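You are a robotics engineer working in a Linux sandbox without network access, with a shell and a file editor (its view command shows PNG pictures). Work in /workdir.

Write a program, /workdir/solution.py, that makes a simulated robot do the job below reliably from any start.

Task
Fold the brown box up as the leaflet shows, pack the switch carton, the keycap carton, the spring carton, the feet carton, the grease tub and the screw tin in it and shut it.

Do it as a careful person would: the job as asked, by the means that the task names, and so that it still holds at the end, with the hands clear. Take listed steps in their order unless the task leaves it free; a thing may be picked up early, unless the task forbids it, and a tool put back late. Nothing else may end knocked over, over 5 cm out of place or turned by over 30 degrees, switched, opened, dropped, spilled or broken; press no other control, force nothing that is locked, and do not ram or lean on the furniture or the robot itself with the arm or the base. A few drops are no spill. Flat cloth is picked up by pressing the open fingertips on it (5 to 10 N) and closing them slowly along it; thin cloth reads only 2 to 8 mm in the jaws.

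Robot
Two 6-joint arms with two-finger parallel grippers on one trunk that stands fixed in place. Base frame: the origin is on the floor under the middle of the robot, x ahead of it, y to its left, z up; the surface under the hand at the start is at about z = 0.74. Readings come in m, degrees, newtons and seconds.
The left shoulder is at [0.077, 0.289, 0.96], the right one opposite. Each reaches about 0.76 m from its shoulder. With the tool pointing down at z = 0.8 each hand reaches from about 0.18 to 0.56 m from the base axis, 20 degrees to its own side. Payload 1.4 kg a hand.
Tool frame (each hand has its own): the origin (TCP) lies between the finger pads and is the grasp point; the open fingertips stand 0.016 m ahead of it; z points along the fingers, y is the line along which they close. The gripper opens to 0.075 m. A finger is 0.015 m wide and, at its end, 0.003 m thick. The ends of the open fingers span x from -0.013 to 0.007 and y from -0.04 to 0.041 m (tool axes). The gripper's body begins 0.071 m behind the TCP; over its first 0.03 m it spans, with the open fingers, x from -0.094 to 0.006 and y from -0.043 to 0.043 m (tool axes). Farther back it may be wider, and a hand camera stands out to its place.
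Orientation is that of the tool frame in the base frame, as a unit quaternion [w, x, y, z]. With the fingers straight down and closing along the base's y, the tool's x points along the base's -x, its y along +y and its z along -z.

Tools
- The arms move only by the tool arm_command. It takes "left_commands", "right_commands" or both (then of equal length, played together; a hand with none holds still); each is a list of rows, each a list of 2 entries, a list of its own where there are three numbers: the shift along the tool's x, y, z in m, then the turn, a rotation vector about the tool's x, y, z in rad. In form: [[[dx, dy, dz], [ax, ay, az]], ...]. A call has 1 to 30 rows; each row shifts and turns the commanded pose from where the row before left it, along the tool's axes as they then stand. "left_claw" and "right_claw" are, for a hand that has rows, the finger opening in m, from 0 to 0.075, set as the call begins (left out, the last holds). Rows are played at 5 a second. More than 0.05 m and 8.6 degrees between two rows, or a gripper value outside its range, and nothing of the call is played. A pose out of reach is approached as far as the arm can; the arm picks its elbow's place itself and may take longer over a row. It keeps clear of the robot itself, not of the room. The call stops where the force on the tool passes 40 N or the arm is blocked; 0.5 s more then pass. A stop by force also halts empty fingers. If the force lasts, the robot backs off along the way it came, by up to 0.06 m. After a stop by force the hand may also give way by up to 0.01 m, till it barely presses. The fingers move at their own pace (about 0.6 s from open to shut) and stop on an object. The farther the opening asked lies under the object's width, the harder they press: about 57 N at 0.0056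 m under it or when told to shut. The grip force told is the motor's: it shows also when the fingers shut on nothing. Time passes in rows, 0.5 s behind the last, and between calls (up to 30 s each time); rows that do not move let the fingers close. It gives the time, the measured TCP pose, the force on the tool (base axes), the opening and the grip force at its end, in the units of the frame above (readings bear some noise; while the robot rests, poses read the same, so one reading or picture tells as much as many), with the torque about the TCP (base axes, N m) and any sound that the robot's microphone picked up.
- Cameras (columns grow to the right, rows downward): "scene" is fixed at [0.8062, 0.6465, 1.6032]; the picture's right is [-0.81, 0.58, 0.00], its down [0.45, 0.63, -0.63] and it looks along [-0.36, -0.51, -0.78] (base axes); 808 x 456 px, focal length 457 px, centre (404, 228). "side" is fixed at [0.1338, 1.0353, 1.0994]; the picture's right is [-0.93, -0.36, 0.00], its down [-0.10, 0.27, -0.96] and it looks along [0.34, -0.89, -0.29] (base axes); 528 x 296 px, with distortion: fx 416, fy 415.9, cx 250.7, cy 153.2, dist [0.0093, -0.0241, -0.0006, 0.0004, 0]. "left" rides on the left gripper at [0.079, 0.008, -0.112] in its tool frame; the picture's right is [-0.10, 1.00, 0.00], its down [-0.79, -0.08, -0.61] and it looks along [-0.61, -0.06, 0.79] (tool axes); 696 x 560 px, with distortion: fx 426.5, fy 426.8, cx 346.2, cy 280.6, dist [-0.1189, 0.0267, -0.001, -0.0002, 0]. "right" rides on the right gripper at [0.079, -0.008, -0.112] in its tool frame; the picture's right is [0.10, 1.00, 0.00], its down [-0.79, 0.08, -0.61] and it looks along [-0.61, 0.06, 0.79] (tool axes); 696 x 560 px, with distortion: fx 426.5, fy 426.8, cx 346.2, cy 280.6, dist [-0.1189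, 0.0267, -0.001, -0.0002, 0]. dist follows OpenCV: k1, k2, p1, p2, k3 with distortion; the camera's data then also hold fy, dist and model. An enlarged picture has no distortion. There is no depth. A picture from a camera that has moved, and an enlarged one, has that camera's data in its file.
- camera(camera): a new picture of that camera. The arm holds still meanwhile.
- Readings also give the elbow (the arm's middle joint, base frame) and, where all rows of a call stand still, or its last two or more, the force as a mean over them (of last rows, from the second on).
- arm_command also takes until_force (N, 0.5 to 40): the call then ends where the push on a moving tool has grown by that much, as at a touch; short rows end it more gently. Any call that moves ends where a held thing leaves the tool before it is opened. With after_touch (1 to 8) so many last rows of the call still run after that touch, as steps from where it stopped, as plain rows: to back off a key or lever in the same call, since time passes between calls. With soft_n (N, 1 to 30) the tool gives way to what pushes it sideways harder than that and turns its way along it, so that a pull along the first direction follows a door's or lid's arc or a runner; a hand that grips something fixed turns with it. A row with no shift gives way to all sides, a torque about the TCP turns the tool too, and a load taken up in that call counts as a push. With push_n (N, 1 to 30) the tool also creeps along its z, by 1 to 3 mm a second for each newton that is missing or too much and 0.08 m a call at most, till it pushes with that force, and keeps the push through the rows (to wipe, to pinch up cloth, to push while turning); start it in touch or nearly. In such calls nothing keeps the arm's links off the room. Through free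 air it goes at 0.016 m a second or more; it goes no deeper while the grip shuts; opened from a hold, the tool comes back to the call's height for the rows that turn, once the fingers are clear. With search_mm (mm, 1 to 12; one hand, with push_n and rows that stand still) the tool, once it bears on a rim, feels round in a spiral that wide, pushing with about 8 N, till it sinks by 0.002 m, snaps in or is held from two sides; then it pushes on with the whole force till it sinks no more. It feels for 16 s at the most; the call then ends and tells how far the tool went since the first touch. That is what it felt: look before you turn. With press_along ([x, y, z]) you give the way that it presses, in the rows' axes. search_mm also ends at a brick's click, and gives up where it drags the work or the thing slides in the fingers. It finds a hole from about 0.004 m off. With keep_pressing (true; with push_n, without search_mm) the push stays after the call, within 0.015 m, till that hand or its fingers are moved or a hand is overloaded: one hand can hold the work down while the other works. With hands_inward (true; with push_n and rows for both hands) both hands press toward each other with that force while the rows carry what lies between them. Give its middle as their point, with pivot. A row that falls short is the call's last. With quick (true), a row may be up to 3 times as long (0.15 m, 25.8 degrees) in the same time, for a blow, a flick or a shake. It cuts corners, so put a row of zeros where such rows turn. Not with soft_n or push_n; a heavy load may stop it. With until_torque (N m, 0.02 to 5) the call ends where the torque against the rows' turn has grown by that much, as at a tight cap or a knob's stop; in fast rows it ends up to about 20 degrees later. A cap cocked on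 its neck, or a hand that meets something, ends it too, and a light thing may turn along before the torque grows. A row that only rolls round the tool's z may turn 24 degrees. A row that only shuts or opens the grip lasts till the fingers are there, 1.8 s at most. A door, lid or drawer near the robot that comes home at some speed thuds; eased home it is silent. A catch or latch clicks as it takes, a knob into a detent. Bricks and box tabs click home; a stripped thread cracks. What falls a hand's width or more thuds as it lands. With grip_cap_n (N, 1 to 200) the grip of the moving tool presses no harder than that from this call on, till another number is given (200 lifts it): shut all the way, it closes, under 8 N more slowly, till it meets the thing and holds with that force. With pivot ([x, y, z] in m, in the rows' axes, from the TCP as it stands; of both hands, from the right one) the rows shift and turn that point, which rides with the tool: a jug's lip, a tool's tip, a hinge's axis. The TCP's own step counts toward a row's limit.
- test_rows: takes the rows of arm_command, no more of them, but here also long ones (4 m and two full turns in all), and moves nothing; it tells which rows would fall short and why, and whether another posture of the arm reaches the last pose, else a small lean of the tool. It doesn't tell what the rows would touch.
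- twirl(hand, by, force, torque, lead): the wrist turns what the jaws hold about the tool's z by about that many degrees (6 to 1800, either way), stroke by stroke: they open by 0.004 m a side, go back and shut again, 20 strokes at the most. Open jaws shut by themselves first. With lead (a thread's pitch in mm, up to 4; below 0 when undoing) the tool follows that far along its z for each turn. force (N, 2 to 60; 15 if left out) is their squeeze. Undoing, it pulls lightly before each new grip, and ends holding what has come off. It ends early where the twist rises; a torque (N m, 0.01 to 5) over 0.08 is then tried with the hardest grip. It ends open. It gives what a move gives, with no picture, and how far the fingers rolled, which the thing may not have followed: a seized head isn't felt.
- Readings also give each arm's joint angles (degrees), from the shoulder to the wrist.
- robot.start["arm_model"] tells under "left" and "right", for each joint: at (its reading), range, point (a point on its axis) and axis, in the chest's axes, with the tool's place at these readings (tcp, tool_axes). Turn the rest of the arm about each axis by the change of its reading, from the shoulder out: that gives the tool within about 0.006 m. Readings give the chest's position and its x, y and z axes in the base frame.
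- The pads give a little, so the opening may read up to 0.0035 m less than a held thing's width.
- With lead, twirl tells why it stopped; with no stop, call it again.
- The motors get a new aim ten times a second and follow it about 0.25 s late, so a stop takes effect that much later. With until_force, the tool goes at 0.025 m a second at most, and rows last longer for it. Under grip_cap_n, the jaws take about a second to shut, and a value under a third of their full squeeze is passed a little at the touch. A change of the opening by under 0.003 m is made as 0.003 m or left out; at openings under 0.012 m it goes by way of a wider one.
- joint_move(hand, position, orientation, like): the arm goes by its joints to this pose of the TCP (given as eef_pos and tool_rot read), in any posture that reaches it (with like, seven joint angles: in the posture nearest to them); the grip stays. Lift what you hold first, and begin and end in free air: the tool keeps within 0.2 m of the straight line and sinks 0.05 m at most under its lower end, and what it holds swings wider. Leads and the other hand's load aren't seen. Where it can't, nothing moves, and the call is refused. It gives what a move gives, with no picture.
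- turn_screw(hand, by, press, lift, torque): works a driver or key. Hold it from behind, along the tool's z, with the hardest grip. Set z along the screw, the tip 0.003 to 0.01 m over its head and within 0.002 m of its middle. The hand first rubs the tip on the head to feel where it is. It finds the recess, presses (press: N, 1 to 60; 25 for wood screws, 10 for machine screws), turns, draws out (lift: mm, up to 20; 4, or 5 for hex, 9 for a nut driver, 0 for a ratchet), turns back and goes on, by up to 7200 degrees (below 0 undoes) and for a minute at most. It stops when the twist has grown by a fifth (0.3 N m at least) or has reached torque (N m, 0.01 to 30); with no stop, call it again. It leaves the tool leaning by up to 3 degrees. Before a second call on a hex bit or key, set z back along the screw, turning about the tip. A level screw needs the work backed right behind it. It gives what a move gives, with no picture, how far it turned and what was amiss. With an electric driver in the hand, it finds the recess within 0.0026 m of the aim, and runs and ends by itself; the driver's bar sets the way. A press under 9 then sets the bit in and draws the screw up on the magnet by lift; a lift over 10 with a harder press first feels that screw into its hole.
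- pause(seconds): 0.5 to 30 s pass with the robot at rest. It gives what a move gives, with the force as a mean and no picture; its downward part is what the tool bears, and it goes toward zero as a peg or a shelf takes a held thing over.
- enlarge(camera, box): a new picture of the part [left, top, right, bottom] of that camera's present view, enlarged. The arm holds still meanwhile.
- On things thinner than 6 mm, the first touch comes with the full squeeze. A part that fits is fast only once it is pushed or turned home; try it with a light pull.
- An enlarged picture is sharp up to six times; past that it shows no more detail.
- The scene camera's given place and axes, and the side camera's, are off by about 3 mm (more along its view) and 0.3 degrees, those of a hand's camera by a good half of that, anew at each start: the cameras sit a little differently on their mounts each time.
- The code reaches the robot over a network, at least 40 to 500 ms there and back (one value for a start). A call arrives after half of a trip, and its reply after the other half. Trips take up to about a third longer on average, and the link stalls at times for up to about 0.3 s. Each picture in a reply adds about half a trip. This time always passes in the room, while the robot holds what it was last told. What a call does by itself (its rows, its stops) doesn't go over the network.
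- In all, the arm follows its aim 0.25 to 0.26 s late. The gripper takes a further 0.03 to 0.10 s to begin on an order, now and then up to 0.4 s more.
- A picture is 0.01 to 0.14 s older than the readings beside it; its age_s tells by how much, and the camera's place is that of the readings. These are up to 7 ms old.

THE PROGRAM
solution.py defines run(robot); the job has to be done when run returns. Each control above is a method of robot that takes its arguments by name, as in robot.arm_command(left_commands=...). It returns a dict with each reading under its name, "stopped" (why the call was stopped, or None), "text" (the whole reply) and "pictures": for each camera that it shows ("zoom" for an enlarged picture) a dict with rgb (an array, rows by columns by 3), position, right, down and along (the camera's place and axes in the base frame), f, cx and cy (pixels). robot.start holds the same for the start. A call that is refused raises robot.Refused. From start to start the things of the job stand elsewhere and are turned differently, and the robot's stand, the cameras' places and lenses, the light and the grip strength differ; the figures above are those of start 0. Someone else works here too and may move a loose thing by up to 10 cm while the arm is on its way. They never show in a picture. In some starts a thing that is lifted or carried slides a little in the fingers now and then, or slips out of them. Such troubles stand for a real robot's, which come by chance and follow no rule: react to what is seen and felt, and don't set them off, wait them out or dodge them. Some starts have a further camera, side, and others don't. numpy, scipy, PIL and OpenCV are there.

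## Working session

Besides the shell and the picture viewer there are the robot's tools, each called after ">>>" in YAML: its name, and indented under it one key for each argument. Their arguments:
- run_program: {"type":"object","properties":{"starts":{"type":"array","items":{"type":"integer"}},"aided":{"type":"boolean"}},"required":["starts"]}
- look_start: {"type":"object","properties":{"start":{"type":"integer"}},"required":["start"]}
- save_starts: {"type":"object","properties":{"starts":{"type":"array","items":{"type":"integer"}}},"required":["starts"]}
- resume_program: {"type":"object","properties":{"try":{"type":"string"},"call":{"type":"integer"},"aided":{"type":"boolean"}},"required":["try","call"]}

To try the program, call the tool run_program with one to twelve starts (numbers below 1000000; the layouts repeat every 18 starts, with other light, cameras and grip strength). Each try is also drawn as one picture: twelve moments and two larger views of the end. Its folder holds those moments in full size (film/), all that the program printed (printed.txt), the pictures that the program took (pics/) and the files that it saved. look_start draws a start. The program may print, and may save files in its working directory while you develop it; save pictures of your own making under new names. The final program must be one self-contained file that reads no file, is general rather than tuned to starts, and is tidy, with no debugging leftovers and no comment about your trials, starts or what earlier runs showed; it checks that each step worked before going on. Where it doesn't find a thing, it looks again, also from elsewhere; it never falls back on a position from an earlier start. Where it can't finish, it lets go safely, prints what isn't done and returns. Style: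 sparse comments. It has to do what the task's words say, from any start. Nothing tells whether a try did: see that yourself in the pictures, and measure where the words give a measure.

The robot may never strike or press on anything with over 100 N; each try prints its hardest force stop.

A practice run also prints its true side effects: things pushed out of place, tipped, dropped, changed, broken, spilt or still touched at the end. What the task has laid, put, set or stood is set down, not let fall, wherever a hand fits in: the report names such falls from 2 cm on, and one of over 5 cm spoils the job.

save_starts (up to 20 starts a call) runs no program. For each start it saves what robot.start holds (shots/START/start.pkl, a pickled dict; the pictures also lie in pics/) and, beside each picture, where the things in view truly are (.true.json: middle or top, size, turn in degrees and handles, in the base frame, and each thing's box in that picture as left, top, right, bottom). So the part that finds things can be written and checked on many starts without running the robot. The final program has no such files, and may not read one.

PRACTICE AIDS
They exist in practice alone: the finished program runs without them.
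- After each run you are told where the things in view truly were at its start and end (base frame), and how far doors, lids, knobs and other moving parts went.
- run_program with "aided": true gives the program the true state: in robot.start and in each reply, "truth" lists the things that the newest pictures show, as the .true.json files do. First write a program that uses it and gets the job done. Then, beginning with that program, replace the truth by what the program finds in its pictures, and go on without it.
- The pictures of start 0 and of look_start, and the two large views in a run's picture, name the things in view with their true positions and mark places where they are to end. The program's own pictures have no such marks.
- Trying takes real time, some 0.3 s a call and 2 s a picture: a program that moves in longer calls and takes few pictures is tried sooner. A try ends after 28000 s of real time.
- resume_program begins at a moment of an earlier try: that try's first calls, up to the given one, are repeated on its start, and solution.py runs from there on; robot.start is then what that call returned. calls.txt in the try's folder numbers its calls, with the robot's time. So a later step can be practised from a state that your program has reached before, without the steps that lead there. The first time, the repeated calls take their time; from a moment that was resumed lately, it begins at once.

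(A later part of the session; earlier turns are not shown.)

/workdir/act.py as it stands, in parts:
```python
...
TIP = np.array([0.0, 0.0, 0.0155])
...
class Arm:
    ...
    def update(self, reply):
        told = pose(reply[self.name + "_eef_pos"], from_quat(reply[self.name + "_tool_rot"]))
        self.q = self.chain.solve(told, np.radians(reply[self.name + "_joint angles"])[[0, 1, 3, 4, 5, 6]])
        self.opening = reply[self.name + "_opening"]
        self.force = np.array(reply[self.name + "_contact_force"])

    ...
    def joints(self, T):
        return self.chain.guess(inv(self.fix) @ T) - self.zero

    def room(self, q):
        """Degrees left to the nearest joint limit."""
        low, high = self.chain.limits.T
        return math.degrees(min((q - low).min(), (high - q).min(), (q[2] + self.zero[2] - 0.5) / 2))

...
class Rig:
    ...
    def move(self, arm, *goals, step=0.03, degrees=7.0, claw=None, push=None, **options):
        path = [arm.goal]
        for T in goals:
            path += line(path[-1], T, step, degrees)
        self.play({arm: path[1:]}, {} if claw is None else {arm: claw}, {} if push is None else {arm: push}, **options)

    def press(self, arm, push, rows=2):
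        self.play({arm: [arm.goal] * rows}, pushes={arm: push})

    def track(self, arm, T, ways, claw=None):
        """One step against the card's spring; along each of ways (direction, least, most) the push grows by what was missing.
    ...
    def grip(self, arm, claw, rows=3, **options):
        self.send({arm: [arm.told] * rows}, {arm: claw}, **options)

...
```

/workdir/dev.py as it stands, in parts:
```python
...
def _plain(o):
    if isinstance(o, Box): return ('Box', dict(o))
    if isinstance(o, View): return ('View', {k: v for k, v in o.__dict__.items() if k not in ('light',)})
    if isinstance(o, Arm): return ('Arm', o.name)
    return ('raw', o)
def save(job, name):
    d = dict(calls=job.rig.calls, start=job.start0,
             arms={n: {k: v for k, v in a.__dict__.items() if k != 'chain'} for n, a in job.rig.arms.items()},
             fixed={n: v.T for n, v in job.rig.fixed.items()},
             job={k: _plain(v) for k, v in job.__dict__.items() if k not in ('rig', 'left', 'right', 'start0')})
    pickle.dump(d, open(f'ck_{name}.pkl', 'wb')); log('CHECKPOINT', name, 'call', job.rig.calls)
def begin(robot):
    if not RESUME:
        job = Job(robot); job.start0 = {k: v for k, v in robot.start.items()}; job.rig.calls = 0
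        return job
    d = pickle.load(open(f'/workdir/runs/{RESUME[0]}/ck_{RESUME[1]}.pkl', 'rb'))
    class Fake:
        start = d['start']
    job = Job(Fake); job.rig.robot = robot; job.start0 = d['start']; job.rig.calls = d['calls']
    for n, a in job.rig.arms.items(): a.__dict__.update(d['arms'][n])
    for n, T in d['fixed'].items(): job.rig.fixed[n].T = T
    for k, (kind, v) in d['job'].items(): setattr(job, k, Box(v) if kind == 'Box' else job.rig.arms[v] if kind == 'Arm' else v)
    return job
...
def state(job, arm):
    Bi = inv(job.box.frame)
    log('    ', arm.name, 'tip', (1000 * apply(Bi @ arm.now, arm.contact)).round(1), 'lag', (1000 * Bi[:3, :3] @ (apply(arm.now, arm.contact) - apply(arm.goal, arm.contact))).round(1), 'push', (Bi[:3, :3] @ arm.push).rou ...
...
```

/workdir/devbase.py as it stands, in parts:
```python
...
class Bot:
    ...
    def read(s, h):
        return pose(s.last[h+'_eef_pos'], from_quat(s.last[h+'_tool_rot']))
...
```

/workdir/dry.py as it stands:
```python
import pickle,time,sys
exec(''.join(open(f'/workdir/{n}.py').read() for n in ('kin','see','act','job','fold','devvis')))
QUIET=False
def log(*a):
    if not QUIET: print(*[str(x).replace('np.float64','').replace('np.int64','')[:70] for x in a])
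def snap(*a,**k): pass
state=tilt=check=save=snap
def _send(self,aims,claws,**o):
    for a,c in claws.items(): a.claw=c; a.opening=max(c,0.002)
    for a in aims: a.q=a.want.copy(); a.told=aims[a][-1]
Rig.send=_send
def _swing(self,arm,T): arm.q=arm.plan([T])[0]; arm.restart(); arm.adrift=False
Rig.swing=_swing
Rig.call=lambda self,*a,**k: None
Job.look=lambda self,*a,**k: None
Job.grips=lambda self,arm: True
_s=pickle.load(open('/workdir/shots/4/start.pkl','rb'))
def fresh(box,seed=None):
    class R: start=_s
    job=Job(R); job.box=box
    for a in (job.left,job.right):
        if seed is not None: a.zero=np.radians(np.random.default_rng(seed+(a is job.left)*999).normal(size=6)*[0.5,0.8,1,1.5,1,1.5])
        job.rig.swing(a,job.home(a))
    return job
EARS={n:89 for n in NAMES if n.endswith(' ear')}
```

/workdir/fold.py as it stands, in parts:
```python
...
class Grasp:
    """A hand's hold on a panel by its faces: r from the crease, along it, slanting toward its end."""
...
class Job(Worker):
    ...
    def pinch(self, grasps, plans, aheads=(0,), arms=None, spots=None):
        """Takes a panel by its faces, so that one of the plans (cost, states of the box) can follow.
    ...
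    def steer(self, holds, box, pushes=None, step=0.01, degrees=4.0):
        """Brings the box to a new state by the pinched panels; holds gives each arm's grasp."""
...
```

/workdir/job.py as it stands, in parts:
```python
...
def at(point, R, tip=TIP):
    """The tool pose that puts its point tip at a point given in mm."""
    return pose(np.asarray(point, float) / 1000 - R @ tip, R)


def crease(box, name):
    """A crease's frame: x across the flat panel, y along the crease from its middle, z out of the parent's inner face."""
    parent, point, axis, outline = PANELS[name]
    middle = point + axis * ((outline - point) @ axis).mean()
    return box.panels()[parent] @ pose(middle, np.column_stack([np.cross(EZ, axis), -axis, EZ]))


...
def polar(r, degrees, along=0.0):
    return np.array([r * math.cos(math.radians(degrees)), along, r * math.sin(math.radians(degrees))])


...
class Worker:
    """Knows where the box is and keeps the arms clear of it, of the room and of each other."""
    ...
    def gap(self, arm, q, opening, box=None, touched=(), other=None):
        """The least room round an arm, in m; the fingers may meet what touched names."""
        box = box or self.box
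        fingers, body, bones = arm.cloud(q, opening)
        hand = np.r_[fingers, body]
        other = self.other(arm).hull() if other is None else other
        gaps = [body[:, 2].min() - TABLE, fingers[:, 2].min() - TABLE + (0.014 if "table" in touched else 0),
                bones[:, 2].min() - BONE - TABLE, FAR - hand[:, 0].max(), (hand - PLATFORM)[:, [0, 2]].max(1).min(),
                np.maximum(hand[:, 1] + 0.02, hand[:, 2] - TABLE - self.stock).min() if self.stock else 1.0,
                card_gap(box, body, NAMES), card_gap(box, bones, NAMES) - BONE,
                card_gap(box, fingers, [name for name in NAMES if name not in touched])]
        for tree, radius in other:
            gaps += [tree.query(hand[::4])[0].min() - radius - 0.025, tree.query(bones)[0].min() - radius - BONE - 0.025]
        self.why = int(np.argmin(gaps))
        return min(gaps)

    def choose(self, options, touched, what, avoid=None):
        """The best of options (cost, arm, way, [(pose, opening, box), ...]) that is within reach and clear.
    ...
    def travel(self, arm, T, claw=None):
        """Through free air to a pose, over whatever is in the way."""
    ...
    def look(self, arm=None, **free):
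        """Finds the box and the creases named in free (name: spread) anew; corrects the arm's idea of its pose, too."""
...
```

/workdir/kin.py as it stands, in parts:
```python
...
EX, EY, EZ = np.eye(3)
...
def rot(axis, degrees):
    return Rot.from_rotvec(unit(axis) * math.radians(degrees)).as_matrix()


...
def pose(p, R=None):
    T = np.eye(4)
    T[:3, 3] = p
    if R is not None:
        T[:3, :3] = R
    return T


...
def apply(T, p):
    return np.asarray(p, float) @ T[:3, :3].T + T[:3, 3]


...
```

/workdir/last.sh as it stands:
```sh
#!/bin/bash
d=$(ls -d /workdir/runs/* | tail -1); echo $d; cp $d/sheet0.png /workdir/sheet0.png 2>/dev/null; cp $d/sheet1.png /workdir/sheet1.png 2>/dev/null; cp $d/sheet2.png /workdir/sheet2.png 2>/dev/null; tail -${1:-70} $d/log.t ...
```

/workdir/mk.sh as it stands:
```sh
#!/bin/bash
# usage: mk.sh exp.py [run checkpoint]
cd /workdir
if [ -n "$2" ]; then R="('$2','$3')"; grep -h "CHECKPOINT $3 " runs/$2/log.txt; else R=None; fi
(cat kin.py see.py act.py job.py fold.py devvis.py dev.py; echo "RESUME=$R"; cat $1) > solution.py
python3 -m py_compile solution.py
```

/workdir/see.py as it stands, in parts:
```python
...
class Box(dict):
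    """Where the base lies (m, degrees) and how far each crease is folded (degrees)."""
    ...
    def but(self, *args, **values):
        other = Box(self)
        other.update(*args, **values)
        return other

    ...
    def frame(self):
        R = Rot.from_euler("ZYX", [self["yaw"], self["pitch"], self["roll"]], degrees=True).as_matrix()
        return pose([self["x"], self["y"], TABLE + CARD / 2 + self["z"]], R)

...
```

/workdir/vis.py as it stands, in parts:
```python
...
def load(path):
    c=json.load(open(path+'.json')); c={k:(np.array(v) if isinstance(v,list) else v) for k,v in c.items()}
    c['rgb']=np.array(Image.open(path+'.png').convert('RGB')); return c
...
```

View /workdir/sheet0.png

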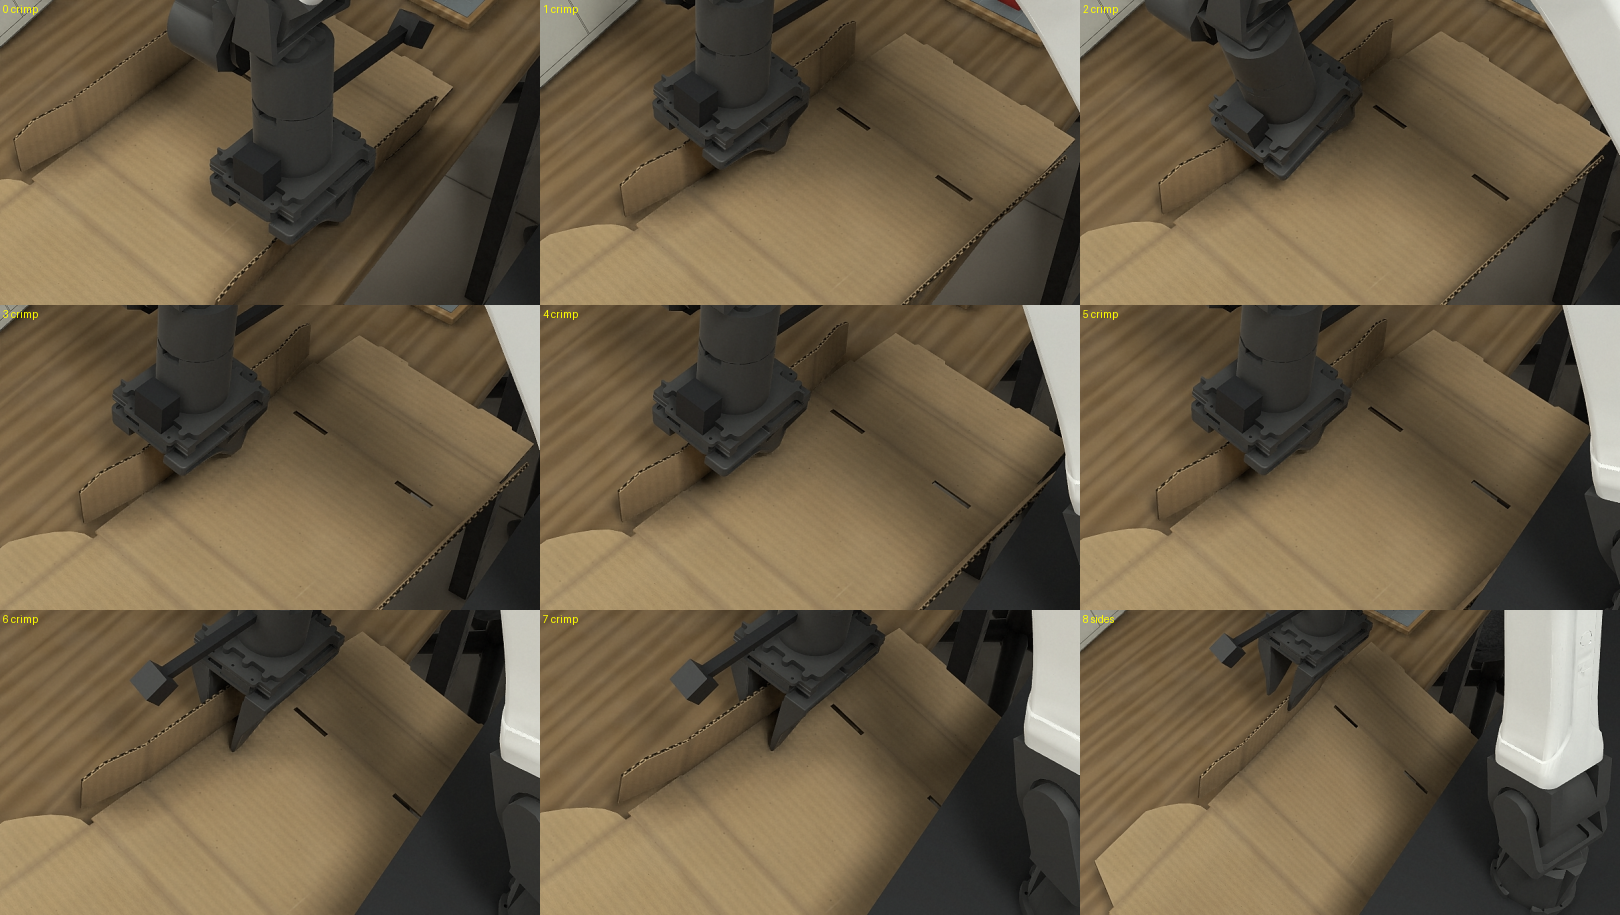

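```bash
cd /workdir && cut -c1-200 runs/032_start4/log.txt; cut -c1-200 runs/033_start4/log.txt; cat devvis.py; python3 - <<'E'
import json,glob
d=json.load(open('/workdir/shots/4/pics/'+[f for f in __import__('os').listdir('/workdir/shots/4/pics') if 'scene' in f and 'true' in f][0]))
for t in d if isinstance(d,list) else d['things']:
    if 'box' in t['name'] and 'brown' in t['name']: print(json.dumps(t)[:2500])
E
```

```text
choose the inner wall right (-15, 0, 1) -6.8 of 9
choose a place to hold the box down left (('base', 0, 55), 25, np.int64(-52), np. -7.5 of 256
look 595 0.72/155 0.54/124 [ 2.  -1.3  1.3] err 1.9 -9.4 -1.4 front=47/47 rim=1/1 inner=1/1
     right tip [ -16.2 -106.6   81.5] lag [-1.2 -0.6 -0.7] push [0.  1.1 0. ] F [-0.4 -2.5 -1.1] open 25.6 grip 0.0
[0] 68 5 15 | x 0.3882 y 0.1240 yaw 1.7 z 0.741 tilt 0 inner=1 rim=2 front=76 nbe=90 fbe=90 nfe=89 near=81
     right tip [-15.5 -68.9  81.6] lag [-0.5 -4.   0.5] push [ 0.   2.4 -2. ] F [-1.9 -5.7  3.8] open 38.2 grip 0.0
[1] 90 10 30 | x 0.3879 y 0.1241 yaw 1.6 z 0.741 tilt 0 inner=11 rim=14 front=92 nbe=90 fbe=90 nfe=104 ffe=115
     right tip [-14.8 -56.   71.2] lag [ 0.2 -0.5 -1.4] push [-0.   2.5 -5.3] F [-1.  -3.9  5.7] open 38.4 grip 0.0
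[2] 90 16 49 | x 0.3879 y 0.1240 yaw 1.6 z 0.741 tilt 0 rim=40 inner=12 front=93 nbe=90 nfe=106 fbe=90 ffe=122
     right tip [-14.6 -52.   64.1] lag [ 0.4 -1.3  3. ] push [-0.   1.4 -5.1] F [-1.4 -3.3  6.2] open 38.4 grip 0.6
[3] 90 22 68 | x 0.3879 y 0.1239 yaw 1.6 z 0.741 tilt 0 rim=54 inner=12 front=93 nfe=107 nbe=90 fbe=90 ffe=120
     right tip [-14.8 -50.3  57.7] lag [ 0.2 -0.7  8.5] push [-0.   2.1 -8. ] F [-1.5 -4.6 10.2] open 35.4 grip 0.6
[4] 90 31 82 | x 0.3879 y 0.1238 yaw 1.6 z 0.741 tilt 0 rim=65 inner=13 front=92 nfe=110 nbe=90 fbe=90 ffe=112
     right tip [-14.5 -50.2  54.4] lag [ 0.5  2.5 16.5] push [-0.   2.6 -9.7] F [-0.8 -5.8 17. ] open 32.7 grip 12.6
[5] 90 40 95 | x 0.3879 y 0.1238 yaw 1.6 z 0.741 tilt 0 rim=67 inner=18 front=92 nfe=110 nbe=90 fbe=90 ffe=112
     right tip [-14.5 -51.1  53.2] lag [ 0.5  2.4 18.4] push [-0.   2.6 -9.7] F [-1.3 -6.4 17.9] open 31.2 grip 16.5
     right tip [-14.6 -52.   52.3] lag [ 0.4  2.9 20.5] push [-0.   2.6 -9.7] F [-1.9 -7.  17.6] open 30.1 grip 23.4
     right tip [-14.5 -53.   51.6] lag [ 0.5  3.5 22.6] push [-0.   2.6 -9.7] F [-2.7 -7.5 18. ] open 29.1 grip 30.1
     right tip [-14.1 -55.2  51.3] lag [ 0.9  3.1 24.9] push [-0.   2.6 -9.7] F [-1.5 -5.7 19.2] open 25.0 grip 24.1
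     right tip [-14.1 -57.4  50.6] lag [ 0.9  4.5 26.7] push [-0.   2.6 -9.7] F [-0.  -5.8 19.6] open 24.3 grip 32.0
[6] 90 65 100 | x 0.3881 y 0.1238 yaw 1.7 z 0.741 tilt 0 rim=54 inner=46 front=91 nfe=108 nbe=90 fbe=90 ffe=110
     right tip [-14.  -63.3  23. ] lag [ 1.  -0.5  1. ] push [-0.   2.6 -9.7] F [ 0.2 -2.2  8.4] open 17.0 grip 4.2
     right tip [-13.9 -66.9  21.3] lag [1.1 0.2 1.2] push [-0.   2.6 -9.7] F [-0.8 -5.2  9.9] open 15.7 grip 17.9
[7] 90 78 95 | x 0.3882 y 0.1239 yaw 1.7 z 0.741 tilt 0 inner=86 front=89 rim=81 nfe=90 nbe=90 fbe=90 ffe=90
     right tip [-13.9 -67.4  21.1] lag [1.1 1.2 2.6] push [-0.   2.6 -9.7] F [-1.  -6.5 12.2] open 15.3 grip 33.7
     right tip [-13.7 -67.2  21. ] lag [1.3 2.6 4. ] push [-0.   2.6 -9.7] F [-2.6 -7.6 11.6] open 14.4 grip 59.8
[8] 90 90 90 | x 0.3883 y 0.1238 yaw 1.7 z 0.741 tilt 0 inner=95 front=90 rim=74 nfe=91 nbe=90 fbe=90 ffe=91
     right tip [-13.8 -70.7  20.9] lag [ 1.2 -0.8  3.9] push [-0.   2.6 -9.7] F [-0.6 -3.6 12.3] open 8.5 grip 43.1
[9] shut | x 0.3883 y 0.1239 yaw 1.7 z 0.741 tilt 0 inner=111 front=90 rim=69 nfe=90 nbe=90 fbe=90 ffe=90
CHECKPOINT rolled call 648
[10] done | x 0.3884 y 0.1239 yaw 1.8 z 0.741 tilt 0 inner=60 rim=44 front=54 nfe=88 ffe=89 near=81 far=88 nbe=90
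choose the inner wall right (-15, 0, 1) 1.8 of 9
choose a place to hold the box down left (('base', 0, 55), 25, np.int64(-52), np. -7.5 of 257
look 654 0.73/170 0.26/80 [ 0.9 -0.   0.9] err 3.2 -9.6 -1.2 front=54/54 rim=44/44 inner=60/60
     right tip [-14.5 -49.4  55.7] lag [ 0.5 -3.3  2.9] push [-0.   1.6 -0.7] F [-0.6 -3.9  3.1] open 39.0 grip 1.7
[0] 90 44 60 | x 0.3886 y 0.1236 yaw 1.7 z 0.741 tilt 0 rim=42 inner=61 front=82 nbe=90 nfe=114 fbe=90 ffe=89
     right tip [-14.4 -50.5  54.9] lag [ 0.6 -3.2  2.7] push [-0.   2.  -1.1] F [-1.7 -3.6  2.8] open 39.0 grip 1.2
[1] 90 44 60 | x 0.3886 y 0.1234 yaw 1.7 z 0.741 tilt 0 rim=42 inner=61 front=83 nbe=90 nfe=115 fbe=90 ffe=89
     right tip [-14.  -47.   49.5] lag [ 1.   3.7 14.6] push [ 0.   2.2 -3.9] F [-1.9 -5.5  8.9] open 36.5 grip 2.3
[2] 90 55 80 | x 0.3886 y 0.1235 yaw 1.7 z 0.741 tilt 0 rim=42 inner=61 front=91 nbe=90 nfe=126 fbe=90 ffe=101
     right tip [-14.4 -53.1  44.5] lag [ 0.6  6.9 22.3] push [  0.    0.5 -11. ] F [-1.9 -6.  18.5] open 27.6 grip 47.6
[3] 90 72 93 | x 0.3886 y 0.1236 yaw 1.7 z 0.741 tilt 0 rim=-7 inner=120 front=91 nbe=90 nfe=113 fbe=90 ffe=104
     right tip [-13.9 -55.2  43. ] lag [ 1.1  9.2 26. ] push [  0.   0. -11.] F [-1.8 -5.2 17.8] open 26.1 grip 53.4
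[4] 90 90 90 | x 0.3886 y 0.1236 yaw 1.7 z 0.741 tilt 0 rim=-10 inner=126 front=91 nbe=90 nfe=108 fbe=90 ffe=93
     right tip [-13.8 -58.   42.2] lag [ 1.2  6.4 25.2] push [  0.   0. -11.] F [-0.  -3.5 19.6] open 20.4 grip 59.8
[5] shut | x 0.3886 y 0.1237 yaw 1.7 z 0.741 tilt 0 rim=-8 inner=133 front=91 nbe=90 nfe=100 fbe=90 ffe=94
CHECKPOINT squeezed call 682
     right tip [-13.8 -59.8  41.6] lag [ 1.2  4.6 24.6] push [  0.   0. -11.] F [ 0.6 -2.5 20.4] open 16.7 grip 59.1
[6] claw 0.0045 | x 0.3886 y 0.1237 yaw 1.7 z 0.741 tilt 0 rim=-6 inner=139 front=91 nbe=90 nfe=96 fbe=90 ffe=91
     right tip [-13.5 -63.2  40.6] lag [ 1.5  1.2 23.6] push [  0.   0. -11.] F [ 0.9 -0.1 18.8] open 10.4 grip 28.2
[7] claw 0.0078 | x 0.3886 y 0.1234 yaw 1.7 z 0.741 tilt 0 rim=24 inner=134 front=90 nbe=90 nfe=90 fbe=90 ffe=90
[8] opened | x 0.3889 y 0.1234 yaw 1.6 z 0.741 tilt 0 inner=111 rim=27 front=86 nfe=89 nbe=90 fbe=90 ffe=89
[9] done | x 0.3887 y 0.1232 yaw 1.6 z 0.741 tilt 0 inner=80 rim=12 front=54 nfe=88 ffe=89 near=81 far=88 nbe=90
CHECKPOINT locked call 695
from PIL import Image, ImageDraw
def overlay(view,box,scale=1,name=None):
    im=cv2.resize(view.rgb,None,fx=scale,fy=scale,interpolation=cv2.INTER_CUBIC)
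    idx,side,uv,out=seen_edges(view,box,view.T)
    for p in (uv+0.5)*scale-0.5: cv2.circle(im,(int(round(p[0]*16)),int(round(p[1]*16))),14,(0,255,255),-1,cv2.LINE_AA,4)
    h=cv2.resize(view.hidden,None,fx=scale,fy=scale,interpolation=cv2.INTER_NEAREST)
    cs,_=cv2.findContours(h,cv2.RETR_LIST,cv2.CHAIN_APPROX_SIMPLE); cv2.drawContours(im,cs,-1,(255,0,0),1)
    if name: Image.fromarray(im).save(name)
    return im
def tile(ims,out,cols=3,scale=1.0,labels=None):
    w=int(max(i.shape[1] for i in ims)*scale); h=int(max(i.shape[0] for i in ims)*scale)
    M=Image.new('RGB',(w*cols,h*((len(ims)+cols-1)//cols)))
    for j,i in enumerate(ims):
        I=Image.fromarray(i).resize((int(i.shape[1]*scale),int(i.shape[0]*scale)),Image.LANCZOS)
        ImageDraw.Draw(I).text((3,3),str(labels[j] if labels else j),fill='yellow')
        M.paste(I,((j%cols)*w,(j//cols)*h))
    M.save(out)
def true_box(things):
    th={t['name']:t for t in things}
    b=th['brown box']; box=Box(x=b['centre'][0],y=b['centre'][1],yaw=b['yaw'])
    M={'left side':'near','right side':'far','left front ear':'near front ear','left back ear':'near back ear','right front ear':'far front ear','right back ear':'far back ear','front wall':'front','wall top':'rim','inner wall':'inner','back wall':'back','lid':'lid','left lid wing':'near wing','right lid wing':'far wing'}
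    got={}
    for n,t in th.items():
        if 'now' in t:
            k=M.get(n[10:],'tuck'); box[k]=t['now']; got[k]=t
    def res(v):
        P=box.but(x=v[0],y=v[1],yaw=v[2]).panels()
        r=[np.array(b['centre'][:2])-v[:2],[(b['yaw']-v[2])*0.001]]
        for k,t in got.items():
            if k in('near','far','front','back'): 
                r.append(apply(P[k],PANELS[k][1])[:2]-t['pivot'][:2]); r.append((np.array(t['axis'])[:2]-(P[k][:3,:3]@PANELS[k][2])[:2])*0.1)
            elif k in ('rim','inner') and 'front' in got and 'rim' in got: r.append(apply(P[k],PANELS[k][1])[:2]-t['pivot'][:2])
        return np.concatenate(r)
    v=least_squares(res,[box['x'],box['y'],box['yaw']],x_scale=[.001,.001,1]).x
    box.update(x=v[0],y=v[1],yaw=v[2]); box.known=list(got)
    return box
{"name": "brown box", "centre": [0.457, 0.197, 0.741], "size": [0.203, 0.163, 0.003], "yaw": -11.0, "tilt": 0, "foot_top_z": [0.74, 0.743], "box": [341, 211, 479, 316]}
{"name": "brown box inside", "top": [0.457, 0.199, 0.743], "size": [0.176, 0.126], "yaw": -11.0}
{"name": "brown box left front ear", "centre": [0.311, 0.115, 0.741], "handles": [[0.317, 0.091, 0.741]], "moves": "turns", "axis": [-0.98, 0.18, 0.0], "pivot": [0.316, 0.144, 0.741], "now": -0.0, "shut_open": [90.0, 0.0], "box": [479, 253, 516, 283]}
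{"name": "brown box left side", "centre": [0.331, 0.221, 0.741], "moves": "turns", "axis": [0.18, 0.98, 0.0], "pivot": [0.357, 0.216, 0.741], "now": 0.0, "shut_open": [90.0, 0.0], "box": [415, 267, 500, 334]}
{"name": "brown box front wall", "centre": [0.437, 0.091, 0.741], "moves": "turns", "axis": [-0.98, 0.18, 0.0], "pivot": [0.442, 0.117, 0.741], "now": -0.0, "shut_open": [90.0, 0.0], "box": [405, 200, 498, 267]}
{"name": "brown box wall top", "centre": [0.431, 0.061, 0.741], "moves": "turns", "axis": [-0.98, 0.18, 0.0], "pivot": [0.432, 0.065, 0.741], "now": -0.0, "shut_open": [90.0, 0.0], "box": [424, 199, 499, 252]}
{"name": "brown box inner wall", "centre": [0.426, 0.032, 0.741], "handles": [[0.423, 0.014, 0.741]], "moves": "turns", "axis": [-0.98, 0.18, 0.0], "pivot": [0.431, 0.058, 0.741], "now": -0.0, "shut_open": [90.0, 0.0], "box": [427, 189, 515, 250]}
{"name": "brown box left back ear", "centre": [0.351, 0.326, 0.741], "handles": [[0.365, 0.347, 0.741]], "moves": "turns", "axis": [0.98, -0.18, 0.0], "pivot": [0.345, 0.297, 0.741], "now": 0.0, "shut_open": [90.0, 0.0], "box": [390, 315, 437, 350]}
{"name": "brown box back wall", "centre": [0.477, 0.303, 0.741], "moves": "turns", "axis": [0.98, -0.18, 0.0], "pivot": [0.472, 0.277, 0.741], "now": -0.0, "shut_open": [90.0, 0.0], "box": [318, 250, 414, 333]}
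{"name": "brown box right front ear", "centre": [0.563, 0.068, 0.741], "handles": [[0.555, 0.046, 0.741]], "moves": "turns", "axis": [-0.98, 0.18, 0.0], "pivot": [0.569, 0.097, 0.741], "now": -0.0, "shut_open": [90.0, 0.0], "box": [387, 190, 423, 211]}
```

View /workdir/runs/032_start4/sheet0.png

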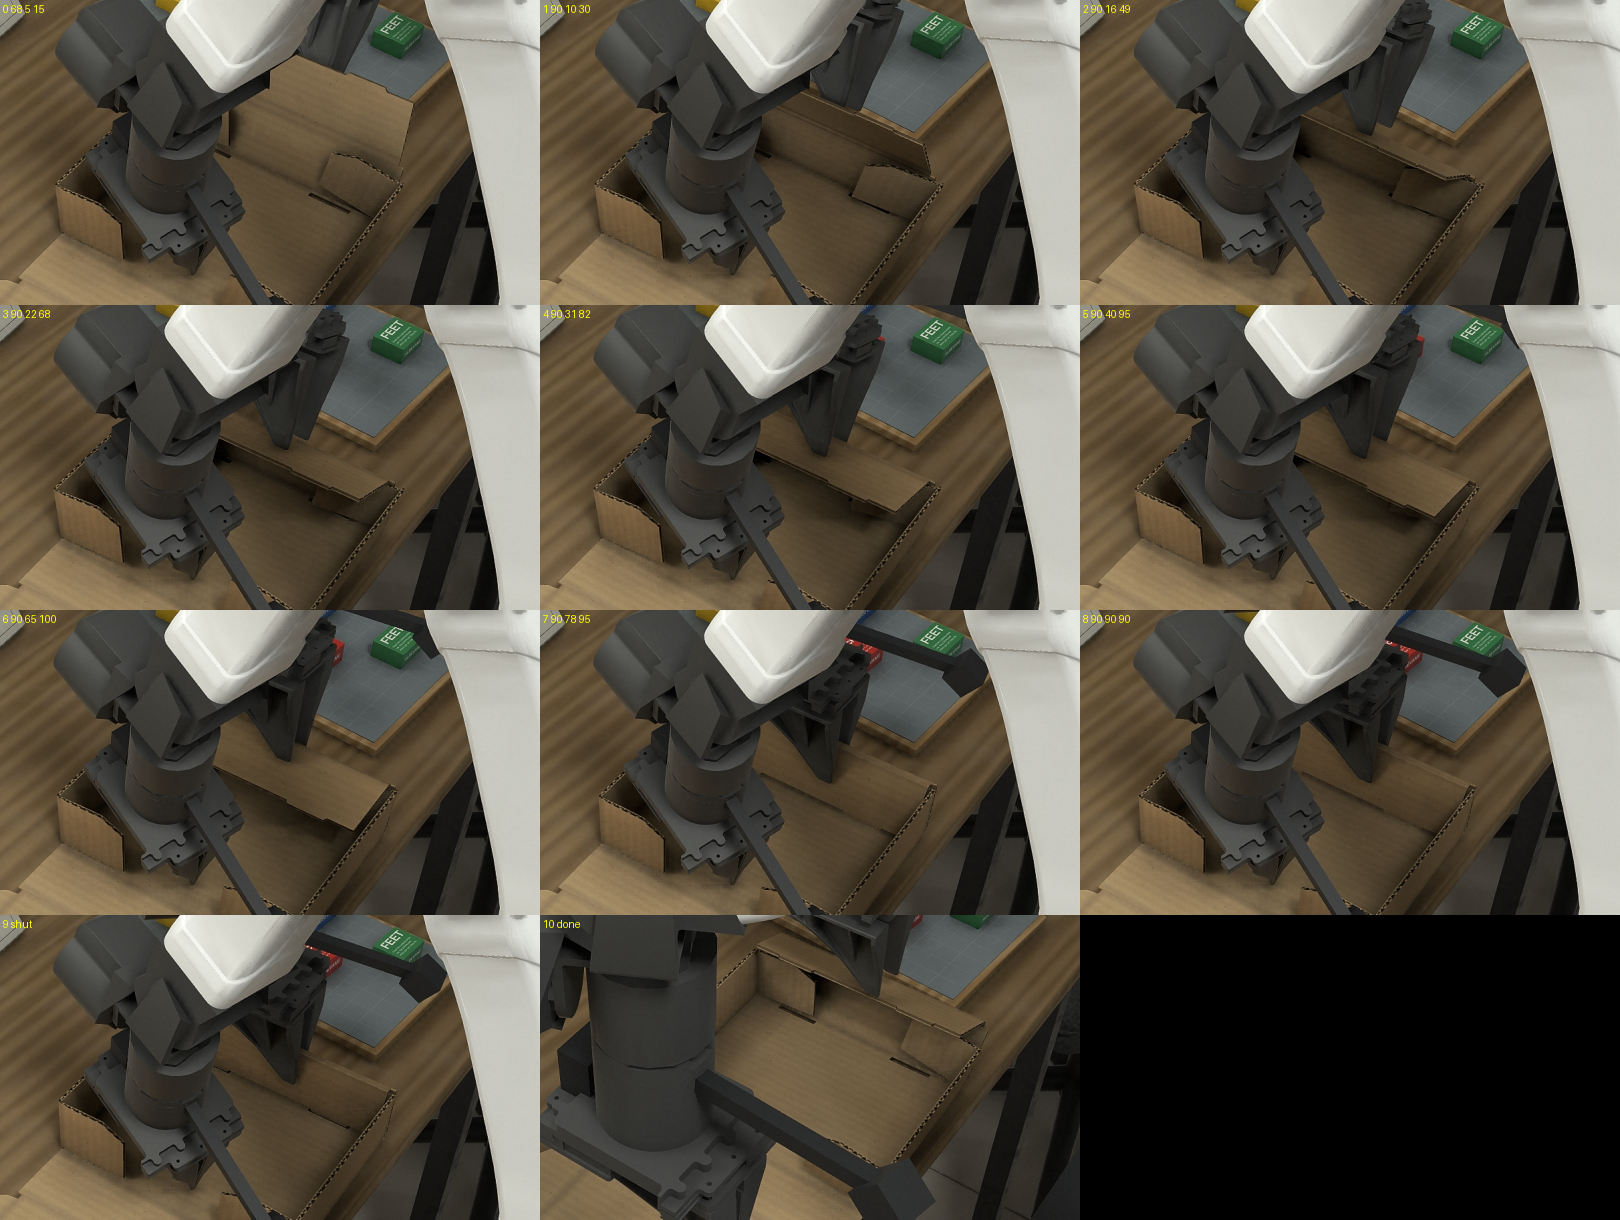

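```bash
cd /workdir && cat > e14.py <<'E'
def roll(self):
    rig, arm = self.rig, self.right
    start = self.box

    def shape(slope):
        front, rim = (np.interp(slope, (start["front"] + start["rim"] + start["inner"], 115, 165, 180, 225, 270), v) for v in (
            (start["front"], 90, 90, 86, 88, 90), (start["rim"], 14, 58, 70, 80, 90)))
        return start.but(front=front, rim=rim, inner=slope - front - rim)

    def hand(slope):
        return [np.interp(slope, (50, 130, 180, 200, 225, 255, 270), values) for values in (
            (42, 30, 22, 18, 12, 5, 0), (27, 27, 29, 30, 33, 35, 36), (0.01, 0.05, 0.05, 0.045, 0.036, 0.022, 0.011))]

    def tool(way, slope, back=0.0):
        (along, slant, flip), (lean, r, opening), box = way, hand(slope), shape(slope)
        point = polar(r, box["inner"], along) + polar(1.5 + back, box["inner"] - 90)
        R = box.frame[:3, :3] @ rot(EX, lean) @ rot(EY, slant) @ frame(-EZ, flip * EY)
        return at(1000 * apply(crease(box, "inner"), point / 1000), R, TIP + EY * flip * opening / 2)

    first = start["front"] + start["rim"] + start["inner"]
    stages = (first, 115, 165, 200, 235, 270)
    options = [(0.1 * abs(way[1]) + 0.05 * abs(way[0]), arm, way, [(tool(way, s), hand(s)[2], shape(s)) for s in stages])
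               for way in itertools.product((0, -15, 15, 30), (0, -10, -20), (1, -1))]
    way = self.choose(options, ("front", "rim", "inner", "near front ear", "far front ear"), "the inner wall")[1]
    self.travel(arm, tool(way, first, 20) @ pose(-0.02 * EZ), hand(first)[2])
    self.look(arm, front=3, rim=3, inner=3)
    start = self.box
    rig.move(arm, tool(way, first, 12), tool(way, first, 4), step=0.008)
    inward = self.box.frame[:3, 1]
    for slope in np.r_[np.linspace(first, 165, 22)[1:], np.linspace(165, 270, 29)[1:]]:
        least, most = (np.interp(slope, (130, 160, 175, 230), v) for v in ((0, 0, -2, -2), (2, 1, 0, 1)))
        arm.contact = TIP + EY * way[2] * arm.opening / 2
        rig.track(arm, tool(way, slope), [(inward, least, most), (EZ, -8, 2)], hand(slope)[2])
        if slope in (165, 180, 195, 210, 225, 240, 255, 270):
            state(self, arm); snap(self, f'{slope:.0f}', (0, -70, 30), 0.25)
    self.box = shape(270)

def experiment(job):
    job.weight=None; job.left.adrift=job.right.adrift=False
    rig=job.rig
    back = np.sign(crease(job.box, "near")[:3, 1] @ job.box.frame[:3, 1])
    grasps = [(0.2 * (20 - slant), Grasp("near", 33, 40 * back, -slant * back, flip)) for slant in (20, 10, 0) for flip in (1, -1)]
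    _, side, _ = job.pinch(grasps, [(0, [job.box.but(near=91)])], arms=[job.left])
    job.steer({job.left:side}, job.box.but(near=91), {job.left:-10*EZ})
    job.side_=side
    save(job,'held')
    roll(job)
    save(job,'rolled')
    arm=job.right
    rig.grip(arm, 0.0, 6, grip_cap_n=12); state(job, arm); snap(job,'cap12',(0,-70,30))
    rig.press(arm,-18*EZ,4); state(job, arm); snap(job,'down',(0,-70,30))
    rig.press(arm,0*EZ,4); rig.grip(arm,0.03,grip_cap_n=200); snap(job,'open',(0,-70,30))
E
./mk.sh e14.py 031_start4 front
```

```text
CHECKPOINT front call 588
```

>>> resume_program:
  try: "031_start4"
  call: 588
  aided: true

```text
start 4: the program ran to its end; ended at 1012 s after 6 calls; force stops 0; side effects: parcel left side is still touched; picture: runs/035_start4/film.png
truly, at the start (base frame, m): brown box middle [0.457, 0.197, 0.741], turned -11.0 degrees; switch carton middle [0.389, -0.084, 0.762], turned -93.0 degrees; brown box inside top [0.457, 0.199, 0.743], turned -11.0 degrees; keycap carton middle [0.479, -0.169, 0.763], turned -93.0 degrees; spring carton middle [0.579, -0.095, 0.761], turned -93.0 degrees; feet carton middle [0.384, -0.164, 0.761], turned -93.0 degrees; grease tub middle [0.484, -0.089, 0.762], turned -93.0 degrees; screw tin middle [0.574, -0.175, 0.761], turned -93.0 degrees; brown box left front ear middle [0.311, 0.115, 0.741], turned to -0.0 degrees (shut 90.0, open 0.0); brown box left side middle [0.331, 0.221, 0.741], turned to 0.0 degrees (shut 90.0, open 0.0); brown box front wall middle [0.437, 0.091, 0.741], turned to -0.0 degrees (shut 90.0, open 0.0); brown box wall top middle [0.431, 0.061, 0.741], turned to -0.0 degrees (shut 90.0, open 0.0); brown box inner wall middle [0.426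, 0.032, 0.741], turned to -0.0 degrees (shut 90.0, open 0.0); brown box left back ear middle [0.351, 0.326, 0.741], turned to 0.0 degrees (shut 90.0, open 0.0); brown box back wall middle [0.477, 0.303, 0.741], turned to -0.0 degrees (shut 90.0, open 0.0); brown box right front ear middle [0.563, 0.068, 0.741], turned to -0.0 degrees (shut 90.0, open 0.0)
truly, at the end (base frame, m): brown box middle [0.386, 0.123, 0.741], turned 2.0 degrees; switch carton middle [0.437, -0.103, 0.762], turned -95.0 degrees; brown box inside top [0.386, 0.125, 0.743], turned 2.0 degrees; keycap carton middle [0.479, -0.169, 0.763], turned -93.0 degrees; spring carton middle [0.579, -0.095, 0.761], turned -93.0 degrees; feet carton middle [0.384, -0.164, 0.761], turned -93.0 degrees; grease tub middle [0.484, -0.089, 0.762], turned -93.0 degrees; screw tin middle [0.574, -0.175, 0.761], turned -93.0 degrees; brown box left back ear middle [0.312, 0.199, 0.767], turned to 90.3 degrees (shut 90.0, open 0.0); brown box left side middle [0.286, 0.12, 0.768], turned to 91.4 degrees (shut 90.0, open 0.0); brown box back wall middle [0.383, 0.231, 0.741], turned to 0.0 degrees (shut 90.0, open 0.0); brown box left front ear middle [0.317, 0.042, 0.767], turned to 88.6 degrees (shut 90.0, open 0.0); brown box left lid wing middle [0.262, 0.334, 0.742], turned to 0.5 degrees (shut 90.0, open 0.0); brown box front wall middle [0.39, 0.023, 0.761], turned to 46.5 degrees (shut 90.0, open 0.0); brown box right back ear middle [0.459, 0.204, 0.771], turned to 89.7 degrees (shut 90.0, open 0.0); brown box wall top middle [0.39, 0.002, 0.783], turned to 1.1 degrees (shut 90.0, open 0.0)
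truly, parts that move: brown box left front ear turns from 90 (shut) to 0 (open) degrees: -0 at the start, -0 to 88.6 on the way, 88.6 at the end; brown box left side turns from 90 (shut) to 0 (open) degrees: 0 at the start, 0 to 91.4 on the way, 91.4 at the end; brown box front wall turns from 90 (shut) to 0 (open) degrees: -0 at the start, -0 to 46.7 on the way, 46.5 at the end; brown box wall top turns from 90 (shut) to 0 (open) degrees: -0 at the start, -0 to 1.1 on the way, 1.1 at the end; brown box inner wall turns from 90 (shut) to 0 (open) degrees: -0 at the start, -0 to 1 on the way, 1 at the end; brown box left back ear turns from 90 (shut) to 0 (open) degrees: 0 at the start, 0 to 90.3 on the way, 90.3 at the end; brown box back wall turns from 90 (shut) to 0 (open) degrees: -0 at the start, -0 to -0 on the way, 0 at the end; brown box right front ear turns from 90 (shut) to 0 (open) degrees: -0 at the start, -0 to -0 on the way, -0 at the end
FAILED
```

```bash
cd /workdir && ./last.sh 60 200
```

```text
/workdir/runs/035_start4
choose the near panel left ((33, np.float64(-40.0), np.float64(20.0 -7.5 of 5
look 591 0.70/214 0.48/101 [ 1.6 -1.5  1.6] err 3.4 -9.3 -1.0 near=83/81
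     left tip [-106.    38.2   27.8] lag [-0.7 -1.8 -4.9] push [0. 0. 0.] F [-0.7  1.3  0.7] open 2.0 grip 60.3
Traceback (most recent call last):
  File "solution.py", line 1538, in run
    experiment(job)
    ~~~~~~~~~~^^^^^
  File "solution.py", line 1606, in experiment
    save(job,'held')
    ~~~~^^^^^^^^^^^^
  File "solution.py", line 1495, in save
    pickle.dump(d, open(f'ck_{name}.pkl', 'wb')); log('CHECKPOINT', name, 'call', job.rig.calls)
    ~~~~~~~~~~~^^^^^^^^^^^^^^^^^^^^^^^^^^^^^^^^^
_pickle.PicklingError: Can't pickle <class '<run_path>.Grasp'>: import of module '<run_path>' failed
```

```bash
cd /workdir && python3 - <<'E'
s=open('dev.py').read()
s=s.replace("    if isinstance(o, Arm): return ('Arm', o.name)","    if isinstance(o, Arm): return ('Arm', o.name)\n    if isinstance(o, Grasp): return ('Grasp', (o.name, o.r, o.along, o.slant, o.flip))")
s=s.replace("job.rig.arms[v] if kind == 'Arm' else v","job.rig.arms[v] if kind == 'Arm' else Grasp(*v) if kind == 'Grasp' else v")
open('dev.py','w').write(s)
E
./mk.sh e14.py 031_start4 front
```

```text
CHECKPOINT front call 588
```

>>> resume_program:
  try: "031_start4"
  call: 588
  aided: true

```text
start 4: the program ran to its end; ended at 1012 s after 6 calls; force stops 0; side effects: parcel left side is still touched; picture: runs/036_start4/film.png
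truly, at the start (base frame, m): brown box middle [0.457, 0.197, 0.741], turned -11.0 degrees; switch carton middle [0.389, -0.084, 0.762], turned -93.0 degrees; brown box inside top [0.457, 0.199, 0.743], turned -11.0 degrees; keycap carton middle [0.479, -0.169, 0.763], turned -93.0 degrees; spring carton middle [0.579, -0.095, 0.761], turned -93.0 degrees; feet carton middle [0.384, -0.164, 0.761], turned -93.0 degrees; grease tub middle [0.484, -0.089, 0.762], turned -93.0 degrees; screw tin middle [0.574, -0.175, 0.761], turned -93.0 degrees; brown box left front ear middle [0.311, 0.115, 0.741], turned to -0.0 degrees (shut 90.0, open 0.0); brown box left side middle [0.331, 0.221, 0.741], turned to 0.0 degrees (shut 90.0, open 0.0); brown box front wall middle [0.437, 0.091, 0.741], turned to -0.0 degrees (shut 90.0, open 0.0); brown box wall top middle [0.431, 0.061, 0.741], turned to -0.0 degrees (shut 90.0, open 0.0); brown box inner wall middle [0.426, 0.032, 0.741], turned to -0.0 degrees (shut 90.0, open 0.0); brown box left back ear middle [0.351, 0.326, 0.741], turned to 0.0 degrees (shut 90.0, open 0.0); brown box back wall middle [0.477, 0.303, 0.741], turned to -0.0 degrees (shut 90.0, open 0.0); brown box right front ear middle [0.563, 0.068, 0.741], turned to -0.0 degrees (shut 90.0, open 0.0)
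truly, at the end (base frame, m): brown box middle [0.387, 0.123, 0.741], turned 2.0 degrees; switch carton middle [0.437, -0.103, 0.762], turned -95.0 degrees; brown box inside top [0.387, 0.124, 0.743], turned 2.0 degrees; keycap carton middle [0.479, -0.169, 0.763], turned -93.0 degrees; spring carton middle [0.579, -0.095, 0.761], turned -93.0 degrees; feet carton middle [0.384, -0.164, 0.761], turned -93.0 degrees; grease tub middle [0.484, -0.089, 0.762], turned -93.0 degrees; screw tin middle [0.574, -0.175, 0.761], turned -93.0 degrees; brown box left side middle [0.286, 0.119, 0.768], turned to 91.4 degrees (shut 90.0, open 0.0); brown box left back ear middle [0.313, 0.198, 0.767], turned to 90.3 degrees (shut 90.0, open 0.0); brown box back wall middle [0.383, 0.231, 0.742], turned to 0.1 degrees (shut 90.0, open 0.0); brown box left front ear middle [0.318, 0.042, 0.767], turned to 88.6 degrees (shut 90.0, open 0.0); brown box left lid wing middle [0.262, 0.333, 0.742], turned to 0.5 degrees (shut 90.0, open 0.0); brown box front wall middle [0.39, 0.023, 0.761], turned to 46.6 degrees (shut 90.0, open 0.0); brown box right back ear middle [0.459, 0.204, 0.771], turned to 89.7 degrees (shut 90.0, open 0.0); brown box wall top middle [0.391, 0.002, 0.783], turned to 1.1 degrees (shut 90.0, open 0.0)
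truly, parts that move: brown box left front ear turns from 90 (shut) to 0 (open) degrees: -0 at the start, -0 to 88.6 on the way, 88.6 at the end; brown box left side turns from 90 (shut) to 0 (open) degrees: 0 at the start, 0 to 91.4 on the way, 91.4 at the end; brown box front wall turns from 90 (shut) to 0 (open) degrees: -0 at the start, -0 to 46.7 on the way, 46.6 at the end; brown box wall top turns from 90 (shut) to 0 (open) degrees: -0 at the start, -0 to 1.1 on the way, 1.1 at the end; brown box inner wall turns from 90 (shut) to 0 (open) degrees: -0 at the start, -0 to 1 on the way, 1 at the end; brown box left back ear turns from 90 (shut) to 0 (open) degrees: 0 at the start, 0 to 90.3 on the way, 90.3 at the end; brown box back wall turns from 90 (shut) to 0 (open) degrees: -0 at the start, -0 to 0.1 on the way, 0.1 at the end; brown box right front ear turns from 90 (shut) to 0 (open) degrees: -0 at the start, -0 to -0 on the way, -0 at the end
FAILED
```

```bash
cd /workdir && ./last.sh 60 200
```

```text
/workdir/runs/036_start4
choose the near panel left ((33, np.float64(-40.0), np.float64(20.0 -7.5 of 5
look 591 0.70/214 0.51/101 [ 1.7 -1.7  1.5] err 3.4 -9.3 -1.0 near=83/81
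     left tip [-106.1   37.5   28.7] lag [-0.7 -2.5 -4.1] push [0. 0. 0.] F [-0.6  1.4  0.7] open 2.0 grip 60.3
CHECKPOINT held call 594
Traceback (most recent call last):
  File "solution.py", line 1539, in run
    experiment(job)
    ~~~~~~~~~~^^^^^
  File "solution.py", line 1608, in experiment
    roll(job)
    ~~~~^^^^^
  File "solution.py", line 1585, in roll
    way = self.choose(options, ("front", "rim", "inner", "near front ear", "far front ear"), "the inner wall")[1]
          ~~~~~~~~~~~^^^^^^^^^^^^^^^^^^^^^^^^^^^^^^^^^^^^^^^^^^^^^^^^^^^^^^^^^^^^^^^^^^^^^^^^^^^^^^^^^^^^^^^^^
  File "solution.py", line 949, in choose
    raise Trouble(f"no hand gets at {what}")
<run_path>.Trouble: no hand gets at the inner wall
```

```bash
cd /workdir && cat >> dry.py <<'E'
def load(run,name):
    d=pickle.load(open(f'/workdir/runs/{run}/ck_{name}.pkl','rb'))
    class Fake: start=d['start']
    job=Job(Fake)
    for n,a in job.rig.arms.items(): a.__dict__.update(d['arms'][n])
    for k,(kind,v) in d['job'].items(): setattr(job,k,Box(v) if kind=='Box' else job.rig.arms[v] if kind=='Arm' else Grasp(*v) if kind=='Grasp' else v)
    return job
WHY=['body/table','fingers/table','bones/table','far','platform','stock','card/body','card/bones','card/fingers','oh/hand','oh/bones','ob/hand','ob/bones']
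_choose=Worker.choose
def _verbose(self,options,touched,what,avoid=None):
    try: return _choose(self,options,touched,what,avoid)
    except Trouble:
        if QUIET: raise
        rows=[]
        for cost,arm,way,keys in options:
            rooms=[arm.room(arm.joints(T)) for T,_,_ in keys]
            rows.append((-min(rooms),len(rows),arm,way,keys,rooms))
        for _,_,arm,way,keys,rooms in sorted(rows)[:8]:
            g=[]
            for T,o,b in keys:
                v=self.gap(arm,arm.joints(T),o,b,touched,avoid); g.append(f'{1000*v:.0f}'+(':'+WHY[self.why] if v<0.006 else ''))
            print('   ',arm.name,str(way)[:50].replace('np.float64',''),np.round(rooms).astype(int),' '.join(g))
        raise
Worker.choose=_verbose
E
cat > d.py <<'E'
from dry import *
exec(open(sys.argv[1]).read())
job=load(sys.argv[2],sys.argv[3])
try: experiment(job)
except Trouble as e: print('TROUBLE',e)
E
python3 - <<'E'
s=open('/workdir/e14.py').read()
a=s.index("    back = np.sign"); b=s.index("    roll(job)")
open('/workdir/e14.py','w').write(s[:a]+s[b:])
E
python3 d.py e14.py 036_start4 held
```

```text
    right (-15, -20, 1) [45 44 40 38 34 29] 14 24 1:oh/hand -3:oh/hand -7:oh/hand -17:oh/hand
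    right (0, -20, 1) [48 43 39 36 32 27] 14 25 8 4:oh/hand -7:oh/hand -11:oh/hand
    right (15, -20, 1) [48 41 37 34 30 26] 14 25 18 15 1:oh/hand -2:oh/hand
    right (30, -20, 1) [46 39 35 32 28 23] 14 25 24 16 10 0:oh/hand
    right (-15, -10, 1) [46 39 35 32 28 23] 14 25 9 2:oh/hand -3:oh/hand -13:oh/hand
    right (0, -10, 1) [44 37 33 30 26 21] 14 25 18 13 6 -0:oh/hand
    right (15, -10, 1) [42 35 31 28 24 18] 14 25 25 23 9 2:oh/hand
    right (-15, 0, 1) [40 33 29 26 21 15] 15 25 16 11 11 3:oh/hand
TROUBLE no hand gets at the inner wall
```

```bash
cd /workdir && sed -i 's/itertools.product((0, -15, 15, 30), (0, -10, -20), (1, -1))/itertools.product((0, -15, 15, 30), (0, -10, 10, -20), (1, -1))/' e14.py && python3 d.py e14.py 036_start4 held && ./mk.sh e14.py 036_start4 held
```

```text
    right (-15, -20, 1) [45 44 40 38 34 29] 14 24 1:oh/hand -3:oh/hand -7:oh/hand -17:oh/hand
    right (0, -20, 1) [48 43 39 36 32 27] 14 25 8 4:oh/hand -7:oh/hand -11:oh/hand
    right (15, -20, 1) [48 41 37 34 30 26] 14 25 18 15 1:oh/hand -2:oh/hand
    right (30, -20, 1) [46 39 35 32 28 23] 14 25 24 16 10 0:oh/hand
    right (-15, -10, 1) [46 39 35 32 28 23] 14 25 9 2:oh/hand -3:oh/hand -13:oh/hand
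    right (0, -10, 1) [44 37 33 30 26 21] 14 25 18 13 6 -0:oh/hand
    right (15, -10, 1) [42 35 31 28 24 18] 14 25 25 23 9 2:oh/hand
    right (-15, 0, 1) [40 33 29 26 21 15] 15 25 16 11 11 3:oh/hand
TROUBLE no hand gets at the inner wall
CHECKPOINT held call 594
```

```bash
cd /workdir && sed -i 's/- radius - 0.025, tree.query(bones)\[0\].min() - radius - BONE - 0.025\]/- radius - 0.016, tree.query(bones)[0].min() - radius - BONE - 0.02]/' job.py && python3 d.py e14.py 036_start4 held && ./mk.sh e14.py 036_start4 held
```

```text
choose the inner wall right (-15, 0, 1) -6.1 of 11
CHECKPOINT held call 594
```

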